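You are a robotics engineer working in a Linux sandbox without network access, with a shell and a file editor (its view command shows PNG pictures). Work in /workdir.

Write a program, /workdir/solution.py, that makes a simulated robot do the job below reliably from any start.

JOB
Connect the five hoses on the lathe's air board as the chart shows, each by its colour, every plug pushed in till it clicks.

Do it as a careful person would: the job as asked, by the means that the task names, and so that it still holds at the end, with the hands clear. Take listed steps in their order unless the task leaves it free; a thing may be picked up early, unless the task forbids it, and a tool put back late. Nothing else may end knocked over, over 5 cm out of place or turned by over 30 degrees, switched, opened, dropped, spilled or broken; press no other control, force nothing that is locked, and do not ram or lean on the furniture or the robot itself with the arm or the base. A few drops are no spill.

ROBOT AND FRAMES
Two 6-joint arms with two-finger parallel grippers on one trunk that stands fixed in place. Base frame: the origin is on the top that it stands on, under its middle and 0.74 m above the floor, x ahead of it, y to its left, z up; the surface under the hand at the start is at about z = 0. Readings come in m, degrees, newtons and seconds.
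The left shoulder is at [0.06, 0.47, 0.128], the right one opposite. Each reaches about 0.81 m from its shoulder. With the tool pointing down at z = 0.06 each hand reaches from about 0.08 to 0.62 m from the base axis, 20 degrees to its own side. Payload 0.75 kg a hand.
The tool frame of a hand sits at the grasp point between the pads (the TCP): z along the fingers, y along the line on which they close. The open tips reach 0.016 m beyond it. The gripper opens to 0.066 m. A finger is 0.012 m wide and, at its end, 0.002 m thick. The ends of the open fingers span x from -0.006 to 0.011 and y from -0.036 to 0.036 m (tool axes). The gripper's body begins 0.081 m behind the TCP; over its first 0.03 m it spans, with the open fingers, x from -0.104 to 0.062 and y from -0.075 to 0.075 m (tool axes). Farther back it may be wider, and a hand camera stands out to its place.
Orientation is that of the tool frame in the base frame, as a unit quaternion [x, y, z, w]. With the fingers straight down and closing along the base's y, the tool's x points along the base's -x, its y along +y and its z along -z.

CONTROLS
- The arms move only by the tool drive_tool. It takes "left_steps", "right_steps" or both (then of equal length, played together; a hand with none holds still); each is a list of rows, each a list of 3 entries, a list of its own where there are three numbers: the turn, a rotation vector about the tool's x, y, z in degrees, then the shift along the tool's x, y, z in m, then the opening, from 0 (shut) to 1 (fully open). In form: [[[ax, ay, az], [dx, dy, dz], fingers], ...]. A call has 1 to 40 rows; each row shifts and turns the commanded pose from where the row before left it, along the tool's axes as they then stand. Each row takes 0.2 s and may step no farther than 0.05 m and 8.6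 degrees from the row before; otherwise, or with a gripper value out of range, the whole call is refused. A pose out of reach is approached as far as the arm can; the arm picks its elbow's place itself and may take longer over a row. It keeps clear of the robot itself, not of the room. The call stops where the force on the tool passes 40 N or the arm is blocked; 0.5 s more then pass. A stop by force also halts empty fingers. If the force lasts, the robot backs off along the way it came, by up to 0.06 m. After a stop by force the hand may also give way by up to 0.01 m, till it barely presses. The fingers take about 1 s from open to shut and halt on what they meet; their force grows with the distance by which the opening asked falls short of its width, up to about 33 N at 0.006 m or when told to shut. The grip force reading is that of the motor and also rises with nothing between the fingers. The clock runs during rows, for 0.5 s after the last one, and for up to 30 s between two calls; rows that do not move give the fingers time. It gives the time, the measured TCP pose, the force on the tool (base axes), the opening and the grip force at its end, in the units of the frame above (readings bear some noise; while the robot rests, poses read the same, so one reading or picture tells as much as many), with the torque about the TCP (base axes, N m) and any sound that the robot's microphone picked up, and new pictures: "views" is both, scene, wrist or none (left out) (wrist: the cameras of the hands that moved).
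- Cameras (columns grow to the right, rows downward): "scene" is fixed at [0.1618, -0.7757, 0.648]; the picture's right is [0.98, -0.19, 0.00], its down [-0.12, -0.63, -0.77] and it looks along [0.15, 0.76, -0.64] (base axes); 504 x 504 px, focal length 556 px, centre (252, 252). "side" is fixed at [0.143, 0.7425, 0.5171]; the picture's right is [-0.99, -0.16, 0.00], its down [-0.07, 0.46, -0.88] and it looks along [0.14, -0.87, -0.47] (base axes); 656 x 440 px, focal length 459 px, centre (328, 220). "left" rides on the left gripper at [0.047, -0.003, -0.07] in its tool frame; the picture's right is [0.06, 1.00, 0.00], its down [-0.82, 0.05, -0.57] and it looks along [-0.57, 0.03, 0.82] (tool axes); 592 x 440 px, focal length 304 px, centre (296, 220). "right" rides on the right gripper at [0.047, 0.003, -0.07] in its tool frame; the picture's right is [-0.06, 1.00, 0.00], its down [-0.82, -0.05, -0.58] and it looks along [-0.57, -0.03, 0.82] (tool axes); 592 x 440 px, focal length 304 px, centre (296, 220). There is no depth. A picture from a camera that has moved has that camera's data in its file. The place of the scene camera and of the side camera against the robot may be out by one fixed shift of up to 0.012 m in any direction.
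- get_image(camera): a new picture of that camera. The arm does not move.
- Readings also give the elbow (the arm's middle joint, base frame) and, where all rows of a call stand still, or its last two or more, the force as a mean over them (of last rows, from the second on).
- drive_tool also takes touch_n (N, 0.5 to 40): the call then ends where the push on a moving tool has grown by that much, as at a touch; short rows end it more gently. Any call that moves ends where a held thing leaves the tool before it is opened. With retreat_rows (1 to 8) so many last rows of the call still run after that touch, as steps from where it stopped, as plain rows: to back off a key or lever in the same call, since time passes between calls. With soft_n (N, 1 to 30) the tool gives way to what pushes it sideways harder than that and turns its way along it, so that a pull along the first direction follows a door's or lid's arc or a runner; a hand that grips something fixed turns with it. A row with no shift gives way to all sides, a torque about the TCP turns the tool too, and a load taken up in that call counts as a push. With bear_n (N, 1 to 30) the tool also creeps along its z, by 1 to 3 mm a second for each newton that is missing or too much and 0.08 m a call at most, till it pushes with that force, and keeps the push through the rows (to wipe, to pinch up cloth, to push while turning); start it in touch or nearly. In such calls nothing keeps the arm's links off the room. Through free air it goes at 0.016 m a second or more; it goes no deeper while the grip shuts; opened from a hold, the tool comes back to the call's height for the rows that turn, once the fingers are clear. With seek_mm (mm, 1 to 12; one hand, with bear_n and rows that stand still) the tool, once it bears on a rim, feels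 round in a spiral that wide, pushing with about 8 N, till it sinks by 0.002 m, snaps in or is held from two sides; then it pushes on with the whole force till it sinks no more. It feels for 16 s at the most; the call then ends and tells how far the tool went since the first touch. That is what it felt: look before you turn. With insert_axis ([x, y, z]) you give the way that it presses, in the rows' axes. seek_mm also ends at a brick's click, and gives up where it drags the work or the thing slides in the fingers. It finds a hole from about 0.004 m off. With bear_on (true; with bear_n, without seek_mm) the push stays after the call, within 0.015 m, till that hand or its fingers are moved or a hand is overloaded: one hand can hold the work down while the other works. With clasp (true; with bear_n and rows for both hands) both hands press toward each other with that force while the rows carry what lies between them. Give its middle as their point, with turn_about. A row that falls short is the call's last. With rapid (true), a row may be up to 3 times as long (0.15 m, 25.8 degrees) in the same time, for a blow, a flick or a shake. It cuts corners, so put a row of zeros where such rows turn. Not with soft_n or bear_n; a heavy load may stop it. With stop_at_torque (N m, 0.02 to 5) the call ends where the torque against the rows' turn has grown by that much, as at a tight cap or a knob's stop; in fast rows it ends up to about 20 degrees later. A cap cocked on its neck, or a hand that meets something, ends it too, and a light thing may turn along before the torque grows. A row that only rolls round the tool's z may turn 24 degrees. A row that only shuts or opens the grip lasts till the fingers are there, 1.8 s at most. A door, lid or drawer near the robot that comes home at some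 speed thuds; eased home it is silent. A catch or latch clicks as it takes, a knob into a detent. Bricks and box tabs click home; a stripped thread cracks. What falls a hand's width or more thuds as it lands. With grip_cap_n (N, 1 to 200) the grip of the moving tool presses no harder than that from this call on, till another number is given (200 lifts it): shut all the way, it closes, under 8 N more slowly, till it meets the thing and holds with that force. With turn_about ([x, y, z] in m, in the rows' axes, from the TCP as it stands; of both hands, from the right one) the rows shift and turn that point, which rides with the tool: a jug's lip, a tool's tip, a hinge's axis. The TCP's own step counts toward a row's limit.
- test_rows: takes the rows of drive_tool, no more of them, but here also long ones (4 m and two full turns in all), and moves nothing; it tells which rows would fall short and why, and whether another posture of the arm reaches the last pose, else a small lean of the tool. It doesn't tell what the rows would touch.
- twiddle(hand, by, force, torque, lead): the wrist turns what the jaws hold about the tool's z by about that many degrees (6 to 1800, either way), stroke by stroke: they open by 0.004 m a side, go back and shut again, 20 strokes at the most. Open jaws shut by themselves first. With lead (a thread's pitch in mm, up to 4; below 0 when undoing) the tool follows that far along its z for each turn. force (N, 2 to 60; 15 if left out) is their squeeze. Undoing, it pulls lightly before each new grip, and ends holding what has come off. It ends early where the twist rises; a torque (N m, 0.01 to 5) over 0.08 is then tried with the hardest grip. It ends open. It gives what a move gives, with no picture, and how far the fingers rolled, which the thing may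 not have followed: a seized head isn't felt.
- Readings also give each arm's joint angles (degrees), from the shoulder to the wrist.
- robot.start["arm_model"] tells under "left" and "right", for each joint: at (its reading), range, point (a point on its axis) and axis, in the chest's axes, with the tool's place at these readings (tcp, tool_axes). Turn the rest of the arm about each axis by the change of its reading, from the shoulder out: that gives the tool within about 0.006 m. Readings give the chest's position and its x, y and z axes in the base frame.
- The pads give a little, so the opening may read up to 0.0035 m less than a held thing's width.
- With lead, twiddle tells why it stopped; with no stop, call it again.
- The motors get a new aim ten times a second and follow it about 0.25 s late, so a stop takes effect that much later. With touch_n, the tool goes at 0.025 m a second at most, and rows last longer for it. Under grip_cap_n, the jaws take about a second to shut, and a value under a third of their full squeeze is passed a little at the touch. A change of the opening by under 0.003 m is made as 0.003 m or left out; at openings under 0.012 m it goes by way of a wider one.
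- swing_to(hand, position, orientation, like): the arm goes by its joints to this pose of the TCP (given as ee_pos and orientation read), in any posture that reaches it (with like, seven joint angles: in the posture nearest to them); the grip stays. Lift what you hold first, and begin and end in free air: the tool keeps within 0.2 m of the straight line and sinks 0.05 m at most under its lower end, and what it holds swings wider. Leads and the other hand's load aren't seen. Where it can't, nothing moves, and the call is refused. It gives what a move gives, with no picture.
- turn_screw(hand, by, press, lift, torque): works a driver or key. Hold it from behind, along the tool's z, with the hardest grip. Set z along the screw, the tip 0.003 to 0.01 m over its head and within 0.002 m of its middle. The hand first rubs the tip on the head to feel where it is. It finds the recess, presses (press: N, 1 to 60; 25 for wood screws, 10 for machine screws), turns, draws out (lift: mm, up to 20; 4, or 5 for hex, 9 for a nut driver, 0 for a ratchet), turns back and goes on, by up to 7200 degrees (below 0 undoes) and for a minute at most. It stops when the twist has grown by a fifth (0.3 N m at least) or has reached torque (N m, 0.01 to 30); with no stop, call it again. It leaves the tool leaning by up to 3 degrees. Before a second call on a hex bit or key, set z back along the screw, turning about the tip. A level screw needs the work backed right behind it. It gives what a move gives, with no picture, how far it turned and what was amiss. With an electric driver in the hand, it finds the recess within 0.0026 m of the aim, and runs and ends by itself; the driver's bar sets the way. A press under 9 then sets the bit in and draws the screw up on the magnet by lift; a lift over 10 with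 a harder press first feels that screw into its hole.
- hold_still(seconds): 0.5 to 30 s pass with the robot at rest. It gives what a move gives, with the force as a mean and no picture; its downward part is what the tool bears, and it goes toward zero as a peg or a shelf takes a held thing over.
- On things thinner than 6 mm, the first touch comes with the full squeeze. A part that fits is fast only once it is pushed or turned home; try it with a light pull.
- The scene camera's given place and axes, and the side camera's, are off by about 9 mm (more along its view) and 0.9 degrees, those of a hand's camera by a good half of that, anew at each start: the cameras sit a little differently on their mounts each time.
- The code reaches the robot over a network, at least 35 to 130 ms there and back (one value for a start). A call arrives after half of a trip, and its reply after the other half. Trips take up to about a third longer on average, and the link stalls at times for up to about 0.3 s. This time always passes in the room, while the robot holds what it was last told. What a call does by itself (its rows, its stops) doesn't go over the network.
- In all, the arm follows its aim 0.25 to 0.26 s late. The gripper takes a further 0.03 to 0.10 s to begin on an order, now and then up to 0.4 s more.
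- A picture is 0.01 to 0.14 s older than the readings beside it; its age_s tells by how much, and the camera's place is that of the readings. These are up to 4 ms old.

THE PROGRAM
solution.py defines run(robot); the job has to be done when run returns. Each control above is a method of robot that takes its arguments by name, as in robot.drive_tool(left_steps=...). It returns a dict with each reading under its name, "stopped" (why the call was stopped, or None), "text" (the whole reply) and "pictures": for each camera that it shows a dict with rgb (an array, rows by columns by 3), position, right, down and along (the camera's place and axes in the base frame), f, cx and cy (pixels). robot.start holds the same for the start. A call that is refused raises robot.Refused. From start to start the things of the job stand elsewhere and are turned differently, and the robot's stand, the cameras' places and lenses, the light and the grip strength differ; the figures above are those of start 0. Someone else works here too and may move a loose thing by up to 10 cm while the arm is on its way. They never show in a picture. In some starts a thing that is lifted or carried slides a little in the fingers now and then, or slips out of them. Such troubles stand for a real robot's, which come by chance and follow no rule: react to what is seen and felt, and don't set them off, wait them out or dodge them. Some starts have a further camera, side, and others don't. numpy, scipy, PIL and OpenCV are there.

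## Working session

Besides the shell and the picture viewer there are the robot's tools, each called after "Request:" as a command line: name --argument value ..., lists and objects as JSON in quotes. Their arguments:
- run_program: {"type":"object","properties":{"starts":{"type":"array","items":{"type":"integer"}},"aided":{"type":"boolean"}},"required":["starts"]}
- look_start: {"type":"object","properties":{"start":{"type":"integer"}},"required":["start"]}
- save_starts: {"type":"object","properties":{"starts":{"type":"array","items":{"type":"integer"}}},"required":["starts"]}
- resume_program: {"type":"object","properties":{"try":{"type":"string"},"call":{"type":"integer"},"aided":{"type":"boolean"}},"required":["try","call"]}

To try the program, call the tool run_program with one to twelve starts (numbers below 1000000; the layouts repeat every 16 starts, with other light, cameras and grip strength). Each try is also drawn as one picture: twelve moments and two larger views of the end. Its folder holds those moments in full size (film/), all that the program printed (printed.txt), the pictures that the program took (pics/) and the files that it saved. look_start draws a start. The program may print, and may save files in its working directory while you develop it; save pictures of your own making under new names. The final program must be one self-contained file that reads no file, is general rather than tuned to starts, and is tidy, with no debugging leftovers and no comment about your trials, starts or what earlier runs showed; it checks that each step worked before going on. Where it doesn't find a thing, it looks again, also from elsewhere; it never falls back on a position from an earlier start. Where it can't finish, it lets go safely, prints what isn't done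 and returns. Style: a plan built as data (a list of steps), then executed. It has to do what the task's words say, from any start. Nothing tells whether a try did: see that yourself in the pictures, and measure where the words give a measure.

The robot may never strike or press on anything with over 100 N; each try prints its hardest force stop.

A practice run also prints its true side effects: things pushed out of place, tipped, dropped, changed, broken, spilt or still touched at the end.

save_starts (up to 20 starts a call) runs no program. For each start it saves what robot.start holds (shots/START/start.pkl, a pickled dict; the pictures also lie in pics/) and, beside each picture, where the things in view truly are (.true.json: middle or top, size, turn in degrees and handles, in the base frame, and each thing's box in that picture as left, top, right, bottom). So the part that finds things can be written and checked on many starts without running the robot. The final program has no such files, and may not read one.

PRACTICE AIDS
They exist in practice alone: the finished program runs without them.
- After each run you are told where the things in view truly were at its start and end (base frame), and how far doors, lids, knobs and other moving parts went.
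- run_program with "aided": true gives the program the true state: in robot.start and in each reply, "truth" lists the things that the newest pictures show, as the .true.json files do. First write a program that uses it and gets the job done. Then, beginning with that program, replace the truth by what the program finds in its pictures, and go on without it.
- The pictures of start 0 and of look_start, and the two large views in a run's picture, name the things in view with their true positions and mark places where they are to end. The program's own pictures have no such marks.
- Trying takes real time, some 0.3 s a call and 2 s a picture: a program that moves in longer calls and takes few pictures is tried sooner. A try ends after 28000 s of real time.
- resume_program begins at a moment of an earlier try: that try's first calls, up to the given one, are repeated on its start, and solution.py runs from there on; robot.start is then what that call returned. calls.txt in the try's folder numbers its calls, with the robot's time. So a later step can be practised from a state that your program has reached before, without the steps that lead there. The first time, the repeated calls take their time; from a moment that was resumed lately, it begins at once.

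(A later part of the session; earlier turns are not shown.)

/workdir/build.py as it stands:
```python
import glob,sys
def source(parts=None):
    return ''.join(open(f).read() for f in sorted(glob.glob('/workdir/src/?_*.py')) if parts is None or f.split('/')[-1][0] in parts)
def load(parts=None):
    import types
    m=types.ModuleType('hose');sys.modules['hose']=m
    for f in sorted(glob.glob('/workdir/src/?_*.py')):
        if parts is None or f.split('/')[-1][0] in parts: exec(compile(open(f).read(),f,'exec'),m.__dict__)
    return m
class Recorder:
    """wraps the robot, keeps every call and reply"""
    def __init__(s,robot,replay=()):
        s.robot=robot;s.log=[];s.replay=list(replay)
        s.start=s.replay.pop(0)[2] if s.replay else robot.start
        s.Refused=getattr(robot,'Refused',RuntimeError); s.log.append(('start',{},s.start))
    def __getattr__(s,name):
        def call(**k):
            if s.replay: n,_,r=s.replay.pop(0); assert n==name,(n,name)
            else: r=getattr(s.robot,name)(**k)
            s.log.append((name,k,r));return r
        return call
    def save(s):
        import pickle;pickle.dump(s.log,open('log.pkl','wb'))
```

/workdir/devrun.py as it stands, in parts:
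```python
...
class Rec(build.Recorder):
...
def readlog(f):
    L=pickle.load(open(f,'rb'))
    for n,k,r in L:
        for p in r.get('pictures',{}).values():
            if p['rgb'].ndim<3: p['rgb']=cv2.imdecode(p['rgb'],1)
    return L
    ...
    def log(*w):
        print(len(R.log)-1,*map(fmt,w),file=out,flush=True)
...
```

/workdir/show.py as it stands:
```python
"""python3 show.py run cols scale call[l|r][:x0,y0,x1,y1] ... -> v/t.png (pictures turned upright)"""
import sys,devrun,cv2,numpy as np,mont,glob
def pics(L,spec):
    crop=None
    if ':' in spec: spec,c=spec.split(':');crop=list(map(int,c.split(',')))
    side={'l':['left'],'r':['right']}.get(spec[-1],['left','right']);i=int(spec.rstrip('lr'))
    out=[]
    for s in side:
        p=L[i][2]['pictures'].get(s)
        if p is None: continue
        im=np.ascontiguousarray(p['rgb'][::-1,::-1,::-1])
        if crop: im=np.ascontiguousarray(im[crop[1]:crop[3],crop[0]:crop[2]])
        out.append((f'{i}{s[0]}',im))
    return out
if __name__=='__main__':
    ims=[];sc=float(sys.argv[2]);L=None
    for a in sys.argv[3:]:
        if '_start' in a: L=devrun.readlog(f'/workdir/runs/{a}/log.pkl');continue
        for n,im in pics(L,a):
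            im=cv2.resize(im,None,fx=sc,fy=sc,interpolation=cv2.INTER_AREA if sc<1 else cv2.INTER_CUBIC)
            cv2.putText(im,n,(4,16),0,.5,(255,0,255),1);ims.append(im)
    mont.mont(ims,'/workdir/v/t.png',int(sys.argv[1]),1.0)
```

```bash
cd /workdir && grep -vE "bench|near|urge|rock" runs/022_start14/o.txt | awk '($1>=9&&$1<=76)||($1>=239&&$1<=305)' | cut -c1-130; python3 - <<'E'
import devrun
L=devrun.readlog('/workdir/runs/022_start14/log.pkl')
for i,(n,k,r) in enumerate(L):
    if 'seek_mm' in k: print(i,[(a,b) for a,b in r.items() if 'went' in a or 'seek' in a or 'felt' in a or 'touch' in a],r['stopped'],round(r['t']-L[i-1][2]['t'],1))
E
```

```text
9 task right OPEN (332.9 -443.6 6.7) 20.00 0.0000 0.0000 -0.39 -22.50 
10 hover 0.0024 (330.0 -442.3 7.8) (-241.8 -970.2 17.0) 0.66 0.0300
11 close (329.4 -442.9 8.2) (-247.9 -968.5 22.2) 0.62
13 down (-0.3 -0.3 0.7) (2.5 3.1 8.3)
18 held (-0.6 -0.3 11.7) (-950.4 -13.0 310.6) 0.60 0.0136 [B]
19 held (-0.6 -0.2 12.0) (-952.9 -3.4 303.1) 0.62 0.0136 [OPEN]
19 align 0.0023
23 in (-3.2 -0.2 0.6) (-32.4 -4.1 4.9)
25 wiggled (2.0 -0.0 4.0) (-19.3 -2.5 0.8)
39 depth OPEN 0.0116 0.58 [[0.84 (0.0 0.1 -0.2)]]
43 task right B (86.7 -302.1 6.5) 20.00 20.00 0.0000 -28.62 None 
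44 hover 0.0017 (86.2 -302.0 7.4) (-976.6 211.2 40.7) 0.65 0.0300
45 close (85.2 -303.0 6.4) (-975.3 219.9 19.9) 0.63
47 down (-0.0 -0.6 1.1) (0.1 1.5 11.0)
50 held (-0.8 -0.2 16.1) (-951.1 -10.7 308.6) 0.59 0.0133 [B]
51 held (-1.2 -0.3 16.9) (-961.4 -8.3 274.9) 0.61 0.0133 [B]
51 align 0.0009
56 in (-2.3 0.1 0.9) (-25.2 -5.2 2.1)
58 wiggled (5.9 1.4 1.7) (-17.2 -3.4 0.1)
72 held (15.5 -0.6 14.8) (-953.6 50.9 296.9) 0.62 0.0136 [P CLOSE B]
72 seen (-1.0 7.9 -1.3)
73 SETBACK the green plug sits badly in the fingers
76 depth B 0.0082 0.0667 [[0.96 (0.0 0.1 -0.1)]]
239 task left GAUGE (89.0 133.4 9.0) 20.00 0.0000 0.0000 -30.00 None 
240 hover 0.0012 (88.7 133.0 7.9) (-996.7 -79.6 14.7) 0.68 0.0300
241 close (88.0 132.9 6.9) (-994.2 -102.9 30.5) 0.66
243 down (1.7 -0.1 1.0) (1.7 -2.0 4.9)
246 held (-2.0 0.3 13.5) (-961.0 -10.9 276.3) 0.55 0.0136 []
247 held (-2.2 0.3 13.7) (-968.9 -2.5 247.3) 0.56 0.0136 [GAUGE]
247 align 0.0026
251 in (3.0 -0.4 1.3) (-18.1 9.0 -3.4)
253 wiggled (5.7 -0.6 1.0) (-17.9 20.8 -2.0)
267 held (-2.0 0.3 12.4) (-992.3 -5.5 123.5) 0.54 0.0136 [GAUGE]
267 seen (-27.0 -8.5 -8.7)
269 held (-2.2 0.3 12.5) (-997.3 -1.5 73.5) 0.54 0.0136 [GAUGE]
269 align 0.0261
270 held (-2.5 0.3 12.9) (-998.3 -2.0 57.8) 0.54 0.0136 [GAUGE]
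270 align 0.0009
276 in (-0.3 -0.3 4.1) (-24.4 11.2 0.7)
278 wiggled (-0.0 -7.8 7.0) (-18.3 16.8 -0.9)
279 held (-2.8 0.5 13.4) (-999.1 7.6 40.9) 0.54 0.0136 []
279 seen (0.2 -7.5 8.0)
281 held (-2.5 0.4 13.2) (-998.4 9.5 56.4) 0.54 0.0136 [GAUGE]
281 align 0.0077
282 held (-2.6 0.4 13.2) (-998.8 6.9 48.7) 0.55 0.0136 [GAUGE]
282 align 0.0012
286 in (0.0 2.1 -0.1) (-23.2 8.6 0.6)
288 wiggled (4.5 -0.0 1.4) (-17.4 18.8 -3.3)
302 held (-2.4 0.7 16.0) (-995.1 19.0 96.6) 0.44 0.0136 [GAUGE]
302 seen (9.2 0.4 -6.8)
305 depth GAUGE 0.0079 0.62 [[0.90 (0.0 0.4 0.1)]]
25 [('the right tool went since the first touch', [0.0053, -0.0006, 0.0037])] stopped in row 2 (right hand): it sank and bears again, or is held from two sides; the commanded pose is now the measured one 10.7
58 [('the right tool went since the first touch', [0.0088, -0.0005, 0.0013])] stopped in row 2 (right hand): it sank and bears again, or is held from two sides; the commanded pose is now the measured one 11.7
99 [('the right tool went since the first touch', [0.0066, 0.0007, -0.0015])] None 17.4
230 [('the left tool went since the first touch', [0.0069, -0.0004, -0.0002])] None 17.6
253 [('the left tool went since the first touch', [0.0024, -0.0002, 0.0002])] stopped in row 2 (left hand): the force on the tool passed its limit at 40 N (the readings are from after the stop); the commanded pose is now the measured one 3.0
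278 [('the left tool went since the first touch', [0.0001, -0.0036, 0.0001])] stopped in row 2 (left hand): the force on the tool passed its limit at 40 N (the readings are from after the stop); the commanded pose is now the measured one 3.0
288 [('the left tool went since the first touch', [0.0006, -0.0001, 0.0002])] stopped in row 2 (left hand): the force on the tool passed its limit at 40 N (the readings are from after the stop); the commanded pose is now the measured one 2.5
344 [('the left tool went since the first touch', [0.0059, 0.0006, -0.0008])] None 17.6
400 [('the right tool went since the first touch', [0.0082, 0.0003, -0.0009])] stopped in row 2 (right hand): it sank and bears again, or is held from two sides; the commanded pose is now the measured one 18.0
423 [('the right tool went since the first touch', [0.0057, 0.001, -0.0027])] stopped in row 2 (right hand): it sank and bears again, or is held from two sides; the commanded pose is now the measured one 13.2
```

```bash
cd /workdir && python3 show.py 4 1.6 022_start14 19r:190,130,410,400 51r:190,130,410,400 72r:190,130,410,400 247l:190,130,410,400 267l:190,130,410,400 279l:190,130,410,400 302l:190,130,410,400 305l:190,130,410,400; python3 - <<'E'
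import devrun,numpy as np
L=devrun.readlog('/workdir/runs/022_start14/log.pkl')
for i in (19,51,72,247,267,270,302):
    r=L[i][2];s='right' if i<100 else 'left';c='green' if i<100 else 'yellow'
    print(i,r[s+'_ee_pos'],[(t['centre'],t['tilt']) for t in r['truth'] if t['name']==c+' hose plug'])
for i in list(range(52,73))+list(range(251,268)):
    r=L[i][2];s='right' if i<100 else 'left';print(i,r[s+'_ee_pos'],r[s+'_force'],r[s+'_finger_gap'],r[s+'_finger_force'],(r['stopped'] or '')[25:60])
E
```

```text
19 [0.3711, -0.3418, 0.0563] [([0.045, -0.288, 0.008], 90), ([0.377, -0.347, 0.043], 87)]
51 [0.3694, -0.1837, 0.062] [([0.378, -0.192, 0.044], 89), ([0.42, -0.35, 0.046], 91)]
72 [0.4166, -0.1807, 0.0644] [([0.407, -0.188, 0.045], 85), ([0.42, -0.35, 0.046], 91)]
247 [0.3732, 0.0229, 0.0591] [([0.42, 0.15, 0.046], 90), ([0.377, 0.022, 0.046], 89)]
267 [0.378, 0.0187, 0.0486] [([0.42, 0.15, 0.046], 90), ([0.381, 0.017, 0.037], 87)]
270 [0.3727, 0.0262, 0.0572] [([0.42, 0.15, 0.046], 90), ([0.375, 0.024, 0.046], 88)]
302 [0.4134, 0.0277, 0.0543] [([0.42, 0.15, 0.046], 90), ([0.416, 0.025, 0.045], 93)]
52 [0.3898, -0.1868, 0.0642] [-8.2, -8.2, -1.5] 0.0133 30.8 
53 [0.3941, -0.1871, 0.0628] [-9.0, -9.0, -1.2] 0.0133 30.7 
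54 [0.3984, -0.1885, 0.0636] [-9.2, -7.7, 0.2] 0.0133 30.8 
55 [0.3987, -0.1876, 0.0639] [1.9, 0.8, 4.4] 0.0133 30.6 
56 [0.3998, -0.1876, 0.0636] [-25.2, -5.2, 2.1] 0.0133 30.8 
57 [0.3999, -0.1872, 0.0636] [-0.9, -0.3, -0.1] 0.0133 31.0 
58 [0.4087, -0.188, 0.065] [2.7, 4.8, 1.4] 0.0136 31.1 and): it sank and bears again, or i
59 [0.408, -0.1808, 0.0611] [-8.5, -2.7, 3.3] 0.0136 30.5 
60 [0.408, -0.181, 0.0608] [-11.7, -1.5, 4.8] 0.0136 31.2 
61 [0.4079, -0.181, 0.0608] [-15.8, -0.4, 2.7] 0.0136 31.1 
62 [0.4079, -0.181, 0.0608] [-20.6, -2.6, 2.8] 0.0136 30.9 
63 [0.408, -0.1811, 0.0608] [-20.0, -0.1, 3.8] 0.0136 31.1 
64 [0.4084, -0.1812, 0.0609] [-22.5, 1.6, 3.3] 0.0136 31.6 
65 [0.4095, -0.1813, 0.0611] [-29.7, -4.2, -1.3] 0.0136 31.1 
66 [0.4112, -0.1815, 0.0617] [-32.1, -5.3, -2.6] 0.0136 30.7 
67 [0.4123, -0.1815, 0.063] [-34.7, -6.3, -4.4] 0.0136 30.5 
68 [0.4137, -0.1816, 0.0631] [-29.1, 0.1, 0.2] 0.0136 31.0 
69 [0.4147, -0.1818, 0.0634] [-32.8, -3.7, -2.1] 0.0136 31.0 
70 [0.4166, -0.1819, 0.0639] [-29.3, 1.4, -1.3] 0.0136 31.0 
71 [0.4167, -0.1809, 0.0643] [2.8, 2.1, -0.3] 0.0136 31.0 
72 [0.4166, -0.1807, 0.0644] [-0.8, -2.1, -1.0] 0.0136 31.1 
251 [0.4061, 0.0264, 0.0597] [-18.1, 9.0, -3.4] 0.0136 30.7 
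252 [0.4064, 0.0267, 0.0596] [-7.9, 12.7, -6.4] 0.0136 31.0 
253 [0.4091, 0.0261, 0.06] [-2.6, 5.7, -2.5] 0.0136 31.0 nd): the force on the tool passed i
254 [0.4084, 0.0259, 0.0577] [1.4, 9.0, 5.6] 0.0136 30.8 
255 [0.4083, 0.0259, 0.0574] [-5.4, 13.1, 4.2] 0.0136 30.7 
256 [0.4083, 0.0258, 0.0573] [-6.6, 9.0, 6.7] 0.0136 31.3 
257 [0.4083, 0.0257, 0.0572] [-10.7, 10.4, 6.1] 0.0136 30.6 
258 [0.4084, 0.0257, 0.0571] [-17.3, 16.9, 2.5] 0.0136 30.9 
259 [0.4097, 0.0257, 0.0571] [-17.2, 12.8, 2.7] 0.0136 30.9 
260 [0.4102, 0.0257, 0.057] [-19.1, 10.7, 3.1] 0.0136 31.4 
261 [0.4102, 0.026, 0.0567] [-12.1, -5.8, 8.7] 0.0136 31.1 
262 [0.4105, 0.026, 0.0566] [-21.4, 0.8, 7.2] 0.0136 31.4 
263 [0.4112, 0.0258, 0.0564] [-32.2, 14.5, 1.8] 0.0136 30.5 
264 [0.4113, 0.0258, 0.0564] [-30.7, 10.2, 2.3] 0.0136 31.0 
265 [0.4113, 0.0258, 0.0564] [-23.7, -1.2, 6.4] 0.0136 31.1 
266 [0.3951, 0.0221, 0.0525] [-10.4, 15.4, -2.4] 0.0136 30.7 
267 [0.378, 0.0187, 0.0486] [-9.5, 16.3, -1.7] 0.0136 31.5 
```

View /workdir/v/t.png

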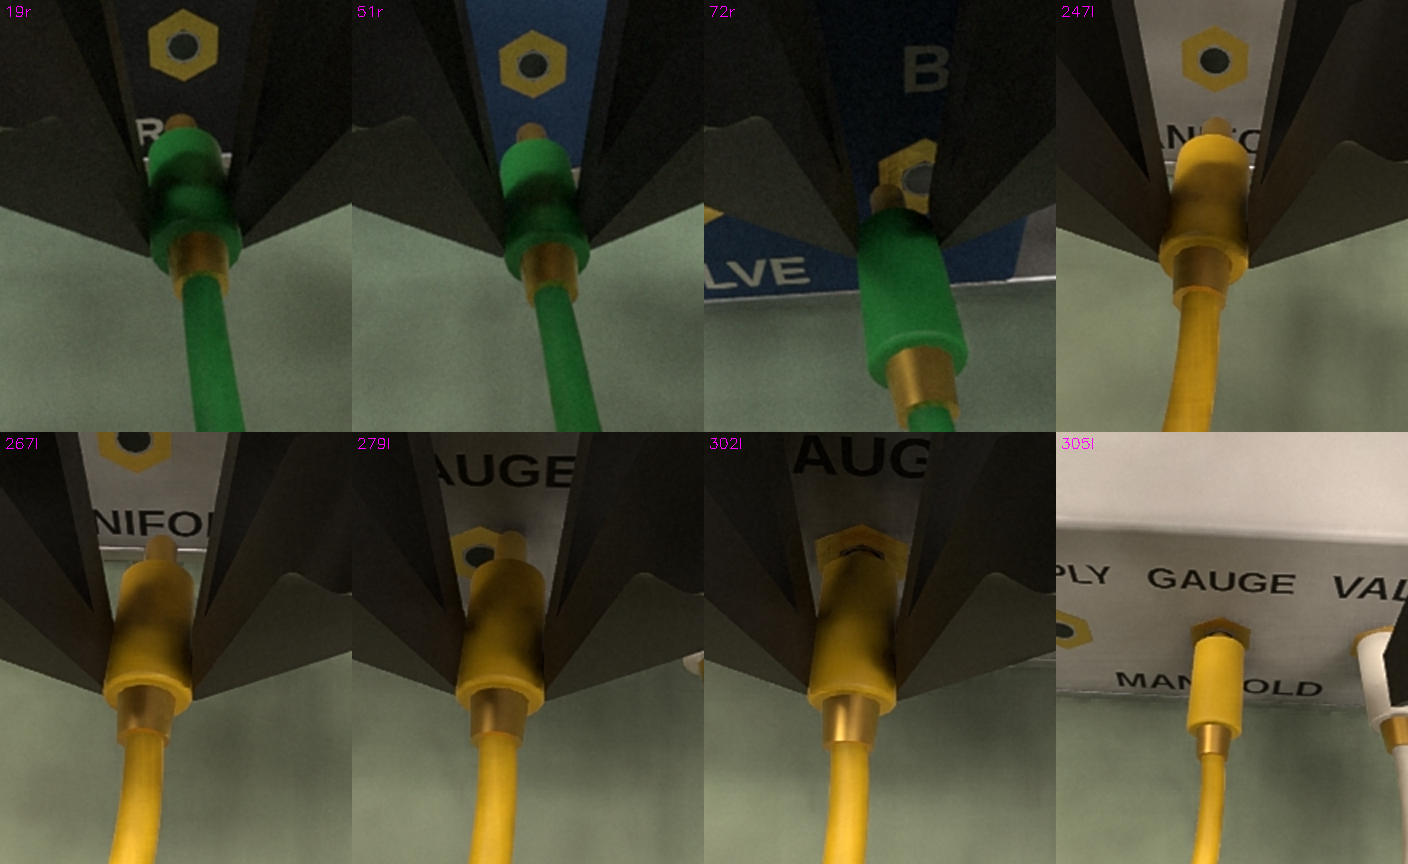

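```bash
cd /workdir && ls && wc -l src/*.py && cat solution.py && cat build.py devrun.py ed.py
```

```text
__pycache__
an_j.py
anj.py
ank.py
build.py
cal1.pkl
cal1.py
capture.py
colstat.py
dev.py
devrun.py
ed.py
exp2.py
exp3.py
exp4.py
exp5.py
exp6.py
exp7.py
exp_head.py
kin.py
lint.py
mont.py
pics
rep.py
runs
shots
show.py
solution.py
src
src_015
src_017
st.py
st2.py
start0
t_bench.py
t_cal.py
t_feas.py
t_hand.py
t_held.py
t_plan.py
t_port.py
t_port2.py
t_self.py
t_self2.py
t_survey.py
truthplot.py
v
viewlog.py
vl.py
z.py
  101 src/a_head.py
  211 src/b_arm.py
  121 src/c_see.py
  136 src/d_plug.py
  119 src/e_cal.py
   82 src/f_bench.py
  236 src/g_plan.py
  497 src/h_job.py
 1503 total
import sys;sys.path.insert(0,'/workdir')
import devrun,exp7
def run(robot): devrun.go(robot,(),exp7.main)
import glob,sys
def source(parts=None):
    return ''.join(open(f).read() for f in sorted(glob.glob('/workdir/src/?_*.py')) if parts is None or f.split('/')[-1][0] in parts)
def load(parts=None):
    import types
    m=types.ModuleType('hose');sys.modules['hose']=m
    for f in sorted(glob.glob('/workdir/src/?_*.py')):
        if parts is None or f.split('/')[-1][0] in parts: exec(compile(open(f).read(),f,'exec'),m.__dict__)
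    return m
class Recorder:
    """wraps the robot, keeps every call and reply"""
    def __init__(s,robot,replay=()):
        s.robot=robot;s.log=[];s.replay=list(replay)
        s.start=s.replay.pop(0)[2] if s.replay else robot.start
        s.Refused=getattr(robot,'Refused',RuntimeError); s.log.append(('start',{},s.start))
    def __getattr__(s,name):
        def call(**k):
            if s.replay: n,_,r=s.replay.pop(0); assert n==name,(n,name)
            else: r=getattr(s.robot,name)(**k)
            s.log.append((name,k,r));return r
        return call
    def save(s):
        import pickle;pickle.dump(s.log,open('log.pkl','wb'))
"""dev wrapper: runs the src parts with logging and a recorder"""
import build,numpy as np,traceback,pickle,cv2,os
def fmt(w):
    if isinstance(w,np.ndarray) and w.dtype.kind=='f':
        return '('+' '.join('%.1f'%x for x in (w*1000 if np.abs(w).max()<=1.001 else w))+')'
    if isinstance(w,(float,np.floating)): return '%.4f'%w if abs(w)<.1 else '%.2f'%w
    if isinstance(w,(list,tuple,set)): return '['+' '.join(map(fmt,w))+']'
    return str(w)
class Rec(build.Recorder):
    def save(s):
        out=[]
        for n,k,r in s.log:
            r=dict(r);r.pop('text',None)
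            r['pictures']={c:{**p,'rgb':cv2.imencode('.png',p['rgb'])[1]} for c,p in r.get('pictures',{}).items() if c in('left','right')}
            out.append((n,k,r))
        pickle.dump(out,open('log.pkl','wb'))
def readlog(f):
    L=pickle.load(open(f,'rb'))
    for n,k,r in L:
        for p in r.get('pictures',{}).values():
            if p['rgb'].ndim<3: p['rgb']=cv2.imdecode(p['rgb'],1)
    return L
def go(robot,replay=(),main=None):
    H=build.load();R=Rec(robot,replay);out=open('o.txt','w')
    open('src.py','w').write(build.source())
    def log(*w):
        print(len(R.log)-1,*map(fmt,w),file=out,flush=True)
    H.log=log
    try: (main or (lambda H,R:H.run(R)))(H,R)
    except Exception: traceback.print_exc(file=out);out.flush();raise
    finally: R.save()
def sub(f,*pairs):
    s=open('/workdir/src/'+f).read()
    for a,b in zip(pairs[::2],pairs[1::2]):
        assert s.count(a)==1,(f,s.count(a),a);s=s.replace(a,b)
    open('/workdir/src/'+f,'w').write(s)
def between(f,a,b,new):
    s=open('/workdir/src/'+f).read();i=s.index(a);j=s.index(b,i) if b else len(s)
    open('/workdir/src/'+f,'w').write(s[:i]+new+s[j:])
```

```bash
cd /workdir && cat src/h_job.py
```

```text
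# ---------------------------------------------------------------- doing it

TRAVEL_HEIGHT = 0.21
SLEEVE_GAPS = (0.0115, 0.016)  # what the opening reads with a sleeve in the fingers
HOME_DEPTH = 0.0104  # how deep a latched plug's stem is seen to be, at the least
FORCE_LIMIT = 35  # newtons as read, the joints' friction included
ROCKING = 5 * np.array([Y, Z, -Y, -Z, 0 * Z])  # small forces across a push, which keep a stem from jamming
AIM_OFFSETS = np.array([[0, 0, 1], [0, 0, 2.5], [0, 1.5, 0], [0, -1.5, 1]]) / 1000  # one for each try at a port


def log(*words):
    pass


class Job:
    """The steps of the job, and what is known so far."""

    def __init__(self, robot):
        self.drive = Drive(robot)
        self.arms = self.drive.arms
        self.calibration = Calibration(self.arms, self.drive.pictures)
        self.gains = {}
        self.plugged = set()
        self.clicked = set()  # ports whose plug was heard to click
        self.secure = set()  # ports whose plug was seen home, with nothing carried since
        self.history = []  # the tasks that have been begun
        self.bench = None

    @property
    def board(self):
        return self.calibration.board()

    def tool(self, arm):
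        return self.calibration.tool(arm)

    def try_move(self, routes, **options):
        """Take arms through true poses ({arm: poses}); returns why they stopped short, if they did."""
        return self.drive.move({arm: [self.calibration.reading(arm, pose) for pose in poses]
                                for arm, poses in routes.items()}, **options)

    def move(self, routes, **options):
        trouble = self.try_move(routes, **options)
        if trouble:
            raise Setback(f"the arm stopped short: {trouble}")

    def creep(self, arm, pose):
        """Go slowly to a pose at which the tool may touch something."""
        self.try_move({arm: [pose]}, stride=0.008, look=False, free=False)

    def view(self, arm, needed=1):
        """The hand camera's latest picture; the open ports in it refine the calibration."""
        self.calibration.new_picture()
        view = View(self.drive.pictures[arm.name], self.calibration.camera(arm), self.gains[arm])
        found = hexagons(view, self.board, PORT_Z * Z, (0.35, 0.02 if needed == 1 else 0.06), 0.0008)
        ports = self.calibration.take_ports(arm, view, found, needed, self.plugged)
        return view, ports

    def above(self, arm):
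        """A pose straight above the tool from which it can travel."""
        tool = self.tool(arm)
        return next((pose for pose in (shifted(tool, max(0, height - tool[2, 3]) * Z)
                                       for height in np.arange(TRAVEL_HEIGHT, 0.1, -0.02))
                     if arm.margin(pose) > 0), shifted(tool, 0.05 * Z))

    def parked(self, arm):
        return make_pose([0.25, 0.42 * arm.side, 0.25], attitude(0, 0))

    def station(self, arm, x, y, z, tilt):
        return make_pose([x, y * arm.side - 0.035, z], attitude(0, tilt * DEG))

    def find_board(self):
        """Balance the cameras' colours, find the fingertips in them, and find the board."""
        looks = []
        for station in ((0.17, 0.235, 0.22, -25), (0.17, 0.15, 0.22, -5), (0.17, 0.235, 0.22, 8)):
            self.try_move({arm: [self.station(arm, *station)] for arm in self.arms})
            looks.append({arm: (self.drive.pictures[arm.name], arm.pose) for arm in self.arms})
        for arm in self.arms:
            pictures = [look[arm][0] for look in looks]
            self.gains[arm] = bench_gain([View(picture, camera_pose(picture)) for picture in pictures])
            views = [View(picture, camera_pose(picture), self.gains[arm]) for picture in pictures]
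            self.calibration.take_fingertips(arm, views)
        views = [View(picture, camera_pose(picture), self.gains[arm])
                 for look in looks[1:] for arm, (picture, _) in look.items()]

        def evidence(x):
            return sum(match - 0.7 for view in views
                       for match, _ in hexagons(view, make_pose(x * X, np.eye(3)), PORT_Z * Z, (0.45, 0.06), 0.0015))

        self.calibration.state[:2] = max(np.arange(0.26, 0.58, 0.02), key=evidence), -0.05
        unsure = set(self.arms)
        for y, tilt in ((0.235, 8), (0.15, 8), (0.2, 18), (0.28, 0)):
            self.try_move({arm: [self.station(arm, self.board[0, 3] - 0.26, y, 0.2, tilt)] for arm in self.arms})
            unsure -= {arm for arm in self.arms[::-1] if self.view(arm, 4 if arm in unsure else 1)[1]}
            if not unsure and y < 0.2:
                return
        if unsure:
            raise Setback("the board was not found")

    def survey(self, thorough=False):
        """Look over the bench with both hands; a thorough survey also looks from other places."""
        face = self.board[0, 3]
        stations = [(face - 0.17, 0.235, 0.22, 16), (face - 0.17, 0.235, 0.25, -8), (face - 0.15, 0.235, 0.25, -34)]
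        if thorough:
            stations += [(face - 0.15, 0.15, 0.2, -20), (face - 0.1, 0.15, 0.2, 0), (face - 0.1, 0.36, 0.2, 0),
                         (face - 0.1, 0.36, 0.22, -25)]
        views = []
        for station in stations:
            for arm in self.arms:
                arm.opening = MAX_GAP
            self.try_move({arm: [self.above(arm)] * bool(self.tool(arm)[2, 3] < 0.18) + [self.station(arm, *station)]
                           for arm in self.arms})
            views += [self.view(arm)[0] for arm in self.arms]
        self.bench = Bench(self.board, self.plugged)
        for view in views:
            self.bench.take_in(view)

    def make_way(self, arm):
        """The route that parks the other arm."""
        idle = next(other for other in self.arms if other is not arm)
        far = np.linalg.norm((self.tool(idle) - self.parked(idle))[:3, 3]) > 0.03
        return {idle: [self.parked(idle)]} if far else {}

    def approach(self, task):
        """Come down over the plug in steps, finding it anew at each."""
        arm = task.arm
        arm.opening = 0.045
        for attempt in range(3):
            hover = hover_pose(self.bench, task)
            self.move({arm: [shifted(hover, 0.06 * Z)] * (attempt == 0) + [hover], **self.make_way(arm)})
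            near = Bench(self.board, self.plugged)
            near.take_in(self.view(arm)[0])
            seen = min(near.loose(task.colour), default=None,
                       key=lambda plug: np.linalg.norm(plug.tip - task.plug.tip))
            if seen is None or np.linalg.norm(seen.tip - task.plug.tip) > 0.025:
                raise Setback(f"the {task.colour} plug is no longer where it was seen")
            moved, task.plug = np.linalg.norm(seen.tip - task.plug.tip), seen
            log("hover", moved, seen.centre, seen.axis, seen.match, near.room(seen))
            if moved < 0.012:
                break
        arm.opening = min(opening_for(near.room(task.plug)), 0.032 - 0.02 * abs(task.lean))

    def grasp(self, task):
        """Look once more from close by, go down to the bench and close the fingers on the sleeve."""
        arm = task.arm
        for _ in range(3):
            pose = grasp_pose(task.plug, task.tilt, task.lean)
            self.move({arm: [shifted(pose, 0.028 * Z)]}, stride=0.02)
            seen = refit_lying(self.view(arm)[0], task.plug)
            log("close", seen.centre, seen.axis, seen.match)
            if seen.match < 0.8 * GOOD_MATCH:
                raise Setback(f"the {task.colour} plug is no longer under the hand")
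            moved, task.plug = np.linalg.norm(seen.tip - task.plug.tip), seen
            if moved < 0.004:
                break
        pose = grasp_pose(task.plug, task.tilt, task.lean)
        lowest = apply(pose, gripper_points(arm.opening))[:, 2].min()
        pose = shifted(pose, min(0, lowest + 0.0005) * pose[:3, 2])
        self.move({arm: [shifted(pose, 0.012 * Z)]}, stride=0.008, look=False)
        goal = pose
        for _ in range(3):
            self.creep(arm, goal)
            miss = (pose - self.tool(arm))[:3, 3]
            log("down", -miss, arm.force)
            if miss[2] > -0.003 or arm.force[2] > 13:
                break
            goal = shifted(goal, miss)
        self.close_on_sleeve(task)

    def close_on_sleeve(self, task):
        if self.drive.grip(task.arm, 0):
            self.drive.grip(task.arm, 0)
        if not SLEEVE_GAPS[0] < task.arm.gap < SLEEVE_GAPS[1]:
            raise Setback(f"the fingers did not close on the {task.colour} sleeve")
        task.held = as_grasped(task.colour, task.tilt)

    def set_aside(self, task):
        """Draw the plug towards the open middle of the bench and lay it down there."""
        self.secure.clear()
        plug = task.plug
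        shift = np.array([self.board[0, 3] - 0.15, np.clip(plug.centre[1], -0.33, 0.3), SLEEVE_RADIUS]) - plug.centre
        there = replace(plug, centre=plug.centre + shift * min(1, 0.11 / np.linalg.norm(shift)))
        down = grasp_pose(there, task.tilt, task.lean / 2)
        route = [shifted(self.tool(task.arm), 0.015 * Z), shifted(down, 0.025 * Z), shifted(down, 0.005 * Z)]
        self.move({task.arm: route}, stride=0.015, look=False)
        self.let_go(task)

    def unplug(self, task):
        """Take a plug by its sleeve and work it out of its port."""
        arm = task.arm
        depth = self.look_at_port(task)
        task.held = as_grasped(task.colour, task.tilt)
        arm.opening = 0.028
        pose = self.at_port(task, -depth)
        self.move({arm: [shifted(pose, -0.035 * pose[:3, 2])]}, stride=0.02, look=False)
        self.creep(arm, pose)
        self.close_on_sleeve(task)
        self.clicked.discard(task.port)
        self.drive.clicked = False
        self.urge(arm, self.at_port(task, 0.009 - depth), -1)
        self.move({arm: [self.at_port(task, 0.04)]}, stride=0.008, look=False)
        self.plugged.discard(task.port)

    def check_grip(self, task):
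        if task.arm.gap < SLEEVE_GAPS[0]:
            raise Setback(f"the {task.colour} plug has slipped out of the fingers")

    def look_at_held(self, task):
        """Find the plug in the fingers; returns the ports that show beside it."""
        arm = task.arm
        self.check_grip(task)
        _, ports = self.view(arm)
        view = View(self.drive.pictures[arm.name], self.calibration.mount(arm), self.gains[arm], shaded=True)
        for widen in (1, 2.5):
            spread = np.array([0.003 * widen, 0.0006, 0.002 * widen, 0, 3 * DEG * widen, 1.5 * DEG])
            across = np.cross(task.held.axis, Y)
            held = fit_plug(view, task.held, spread, np.array([task.held.axis, Y, across]).T, rounds=12, count=200)
            if held.match > GOOD_MATCH:
                break
        log("held", held.centre, held.axis, held.match, arm.gap, ports)
        if held.match < 0.7 * GOOD_MATCH:
            raise Setback(f"the {task.colour} plug is not seen in the fingers")
        task.held = held
        return ports

    def at_port(self, task, distance):
        return port_pose(self.board, task.port, task.held, task.port_lean, distance)

    def look_pose(self, task):
        """Before the port, so that the camera sees it between the fingers."""
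        pose = self.at_port(task, LOOK_DISTANCE)
        return shifted(pose, pose[:3, 1] * 0.6 * self.calibration.mount(task.arm)[1, 3])

    def lift(self, task):
        """Lift the plug and draw it clear of the board."""
        self.secure.clear()
        self.move({task.arm: lifting_route(self.board, self.tool(task.arm))}, stride=0.03, look=False)
        self.check_grip(task)

    def hang(self, task):
        """Hold the plug high till the hose hangs still, so that it will lie straight behind it."""
        self.move({task.arm: [hanging_pose(self.board, task.port, task.tilt, task.lay_yaw)]}, stride=0.025, look=False)
        self.drive.wait(2)
        self.check_grip(task)

    def carry(self, task):
        """Bring the plug before its port."""
        self.move({task.arm: [arrival_pose(self.board, task)]}, stride=0.03)
        self.look_at_held(task)

    def align(self, task):
        """Look at plug and port together until a further look changes nothing."""
        arm = task.arm
        for _ in range(5):
            if arm.margin(self.at_port(task, -SEAT_DEPTH)) < 0 or np.abs(task.held.centre - HELD_AT).max() > 0.014:
                raise Setback(f"the {task.colour} plug sits badly in the fingers")
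            self.move({arm: [self.look_pose(task)]}, stride=0.015)
            ports = self.look_at_held(task)
            off = np.linalg.norm(apply(self.look_pose(task), task.held.tip) - apply(self.tool(arm), task.held.tip))
            log("align", off)
            if task.port in ports and off < 0.003:
                return
        if task.port not in ports:
            raise Setback(f"port {task.port} cannot be seen")

    def tip_offset(self, task):
        """The held plug's tip, from the port, in the board's axes."""
        tip = apply(self.calibration.tool_in_picture(task.arm), task.held.tip)
        return apply(np.linalg.inv(self.board), tip) - PORT_POINTS[task.port]

    def insert(self, task):
        """Set the plug into its port, feeling round for the hole if it meets the rim, and push it home."""
        arm = task.arm
        self.drive.clicked = False
        for aside in AIM_OFFSETS:
            self.align(task)
            undo = np.linalg.inv(nudge(self.calibration.state[self.calibration.PICTURE]))

            def aim(distance):
                return shifted(self.at_port(task, distance), aside) @ undo

            for distance in (0.013, 0.007, 0.004, 0.0033, 0.003, 0.003):
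                self.try_move({arm: [aim(distance)]}, stride=0.008, look=False, free=distance > 0.0035)
                log("near", self.tip_offset(task))
                if distance < 0.005 and np.linalg.norm((self.tip_offset(task) - aside)[1:]) < 0.0006:
                    break
            self.push(arm, aim(0), 1, np.outer((0, 4, 8, 12, 16, 16), X))
            log("in", self.tip_offset(task), arm.force)
            if self.tip_offset(task)[0] < 0.003:
                self.drive.relax(arm)
                self.drive.seek(arm, task.held.axis)
                log("wiggled", self.tip_offset(task), arm.force)
            if self.tip_offset(task)[0] > 0.0015:
                self.urge(arm, aim(-SEAT_DEPTH - 0.003), 1)
            if self.drive.clicked:
                return
            self.drive.relax(arm, look=True)
            self.look_at_held(task)
            log("seen", self.tip_offset(task))
            if self.tip_offset(task)[0] > 0.003:
                return
            self.creep(arm, shifted(self.tool(arm), -0.015 * self.board[:3, 0]))
        raise Setback(f"the {task.colour} plug does not enter port {task.port}")

    def push(self, arm, pose, way, forces):
        """Exert forces (in the board's axes) on the way into a port (1) or out of it (-1)."""
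        axes = self.board[:3, :3]
        return self.drive.push(arm, self.calibration.reading(arm, pose), way * axes[:, 0], forces @ axes.T)

    def urge(self, arm, pose, way):
        """Work the tool towards a pose, harder and harder and rocking a little, till it is there or a plug clicks."""
        force = -4
        for _ in range(12):
            if self.drive.clicked:
                break
            stopped = self.push(arm, pose, way, way * force * X + ROCKING)
            beyond = way * (self.tool(arm) - pose)[:3, 3] @ self.board[:3, 0]
            log("urge", float(force), arm.force, beyond, arm.gap, self.drive.clicked, "STOP" * bool(stopped))
            if stopped or beyond > 0:
                break
            force += min(4, FORCE_LIMIT - np.linalg.norm(arm.force))
        self.drive.relax(arm)

    def release(self, task):
        """Open the fingers and draw them off the plug."""
        self.drive.grip(task.arm, 0.028)
        tool = self.tool(task.arm)
        self.move({task.arm: [shifted(tool, -0.03 * tool[:3, 2])]}, stride=0.015, look=False)

    def look_at_port(self, task):
        """See from above how deep a port's plug is in it."""
        arm, port = task.arm, PORT_POINTS[task.port]
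        arm.opening = MAX_GAP
        if self.make_way(arm):
            self.try_move(self.make_way(arm), look=False)
        self.plugged.add(task.port)
        for back, tilt in ((0.04, 8), (0.06, 18), (0.03, 3)):
            pose = self.board @ make_pose(port + [-back, 0, 0.06], attitude(0, tilt * DEG, task.port_lean))
            self.try_move({arm: [pose]}, stride=0.025)
            view, _ = self.view(arm)
            found = hexagons(view, self.board, port, (0.004, 0.004), 0.0004, plugged=True)
            board = self.board @ make_pose(found[0][1] if found else port, np.eye(3))
            guess = Plug(task.colour, (0.009 - TIP) * X, X).moved(board)
            plug = fit_plug(view, guess, np.array([0.003, 0.0005, 0.0002, 0, 1 * DEG, 2 * DEG]), guess.frame, rounds=12)
            depth = apply(np.linalg.inv(board), plug.centre)[0] + TIP
            log("depth", task.port, depth, plug.match, [(m, p - port) for m, p in found[:1]])
            if plug.match > 0.8 * GOOD_MATCH:
                return depth
        self.plugged.discard(task.port)
        self.clicked.discard(task.port)
        raise Setback(f"port {task.port} is empty")

    def make_sure(self, task):
        """Check that a plug is home, and press it there if not.

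        It counts as home if it was heard to click and is seen to be right in,
        or if it shows one of these signs and has stood up to two more presses.
        """
        for presses in range(5):
            if self.drive.clicked:
                self.clicked.add(task.port)
                self.drive.clicked = False
            depth = self.look_at_port(task)
            signs = (task.port in self.clicked) + int(depth > HOME_DEPTH)
            if signs == 2 or signs == 1 and presses >= 2:
                self.secure.add(task.port)
                return
            if presses < 4:
                self.press_home(task, depth)
        raise Setback(f"the plug in port {task.port} does not go home")

    def press_home(self, task, depth):
        """Close the fingers loosely behind the sleeve and push on its shoulder."""
        arm = task.arm
        task.held = as_grasped(task.colour, task.tilt)
        task.held.centre += 0.019 * task.held.axis - 0.004 * Z
        behind = self.at_port(task, 0.003 - depth)
        arm.opening = 0.026
        self.move({arm: [shifted(behind, -0.03 * behind[:3, 2])]}, stride=0.02, look=False)
        self.creep(arm, behind)
        self.drive.grip(arm, 0.0095)
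        log("shoulder")
        self.urge(arm, self.at_port(task, -SEAT_DEPTH - 0.005), 1)
        self.release(task)

    def let_go(self, task):
        """Lay down whatever the hand holds, unless that is in a port, and lift the hand clear."""
        arm = task.arm
        tool = self.tool(arm)
        x, _, z = apply(np.linalg.inv(self.board), tool[:3, 3])
        if arm.opening == 0 and arm.gap > 0.003 and z > 0.035 and (x < -0.04 or z > 0.08):
            over = shifted(tool, min(0, -0.15 - x) * X)
            self.try_move({arm: [over, shifted(over, (0.024 - z) * Z)]}, stride=0.02, look=False, free=False)
        self.drive.grip(arm, max(arm.opening, 0.028))
        tool = self.tool(arm)
        self.try_move({arm: [shifted(tool, max(0.02, 0.1 - tool[2, 3]) * Z)]}, stride=0.02, look=False, free=False)

    def withdraw(self):
        """Take both hands up and out of the way."""
        self.try_move({arm: [self.above(arm), self.parked(arm)] for arm in self.arms}, look=False, free=False)

    def can_do(self, task):
        poses = outline(self.bench, task) if task.plug else []
        fine = not poses or self.drive.reaches(task.arm, [self.calibration.reading(task.arm, pose) for pose in poses])
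        if not fine:
            log("rejected", task.arm.name, task.port, task.plug.centre, task.tilt / DEG, task.lean / DEG)
        return fine

    def next_task(self):
        """The best thing to do next with the hoses as they lie; None if no plug can be taken."""
        for thorough in (False, True):
            self.survey(thorough)
            tasks = ranked_tasks(self.bench, self.arms, self.plugged, self.history)
            log("bench", [(p.colour, p.centre, round(p.yaw / DEG), p.match, self.bench.room(p)) for p in self.bench.plugs])
            task = next(filter(self.can_do, tasks[:80]), None)
            if task and task.plug:
                break
        if task:
            self.history.append(task)
            log("task", task.arm.name, task.port, task.plug.centre if task.plug else np.zeros(3), task.tilt / DEG, task.lean / DEG, task.port_lean / DEG, task.cost, None if task.lay_yaw is None else task.lay_yaw / DEG, 'shift' * task.only_shift)
        return task

    def task_at(self, port):
        return cheapest(port_task(self.board, arm, port) for arm in self.arms)


# ---------------------------------------------------------------- the plan

TAKE = [Job.approach, Job.grasp]
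PLUG_IN = [Job.carry, Job.insert, Job.release, Job.make_sure]
PLANS = {
    "first end": TAKE + [Job.lift, Job.hang] + PLUG_IN,
    "second end": TAKE + [Job.lift] + PLUG_IN,
    "shift": TAKE + [Job.set_aside],
    "lay anew": [Job.unplug, Job.lift, Job.hang] + PLUG_IN,
    "plug anew": [Job.unplug] + PLUG_IN,
    "inspect": [Job.make_sure],
}
AT_THE_PORT = (Job.unplug, Job.insert, Job.release)
MAX_ROUNDS = 36


def plan_for(task):
    if task.plug is None:
        return "lay anew"
    return "shift" if task.only_shift else "second end" if task.lay_yaw is None else "first end"


def failing_step(job, task, steps):
    """Do steps one after the other, up to the first that fails."""
    for step in steps:
        try:
            step(job, task)
        except Setback as setback:
            log("SETBACK", setback)
            return step
    return None


def carry_out(job, task, plan):
    """Do a plan; after a setback, let go and see what state the port is in. Returns whether all went well."""
    failed = failing_step(job, task, PLANS[plan])
    if failed:
        failing_step(job, task, [Job.let_go] + [Job.look_at_port] * (failed in AT_THE_PORT))
    return not failed


def connect_all(job):
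    fruitless = 0
    for _ in range(MAX_ROUNDS):
        task = job.next_task() if len(job.plugged) < len(PORT_Y) else None
        if task:
            carry_out(job, task, plan_for(task))
            continue
        for port in PORT_Y:
            if port in job.plugged - job.secure:
                log("verify", port, 0)
                if not carry_out(job, job.task_at(port), "inspect") and port in job.plugged:
                    carry_out(job, job.task_at(port), "plug anew")
        fruitless += 1
        if len(job.secure) == len(PORT_Y) or fruitless > 3:
            return


def run(robot):
    job = Job(robot)
    try:
        job.find_board()
        connect_all(job)
    except (Setback, robot.Refused) as reason:
        print("Stopped:", reason)
    job.withdraw()
    log("left", PORT_Y.keys() - job.secure)
    for colour, ports in CHART.items():
        if not job.secure.issuperset(ports):
            print(f"Not done: the {colour} hose from {ports[0]} to {ports[1]}.")
```

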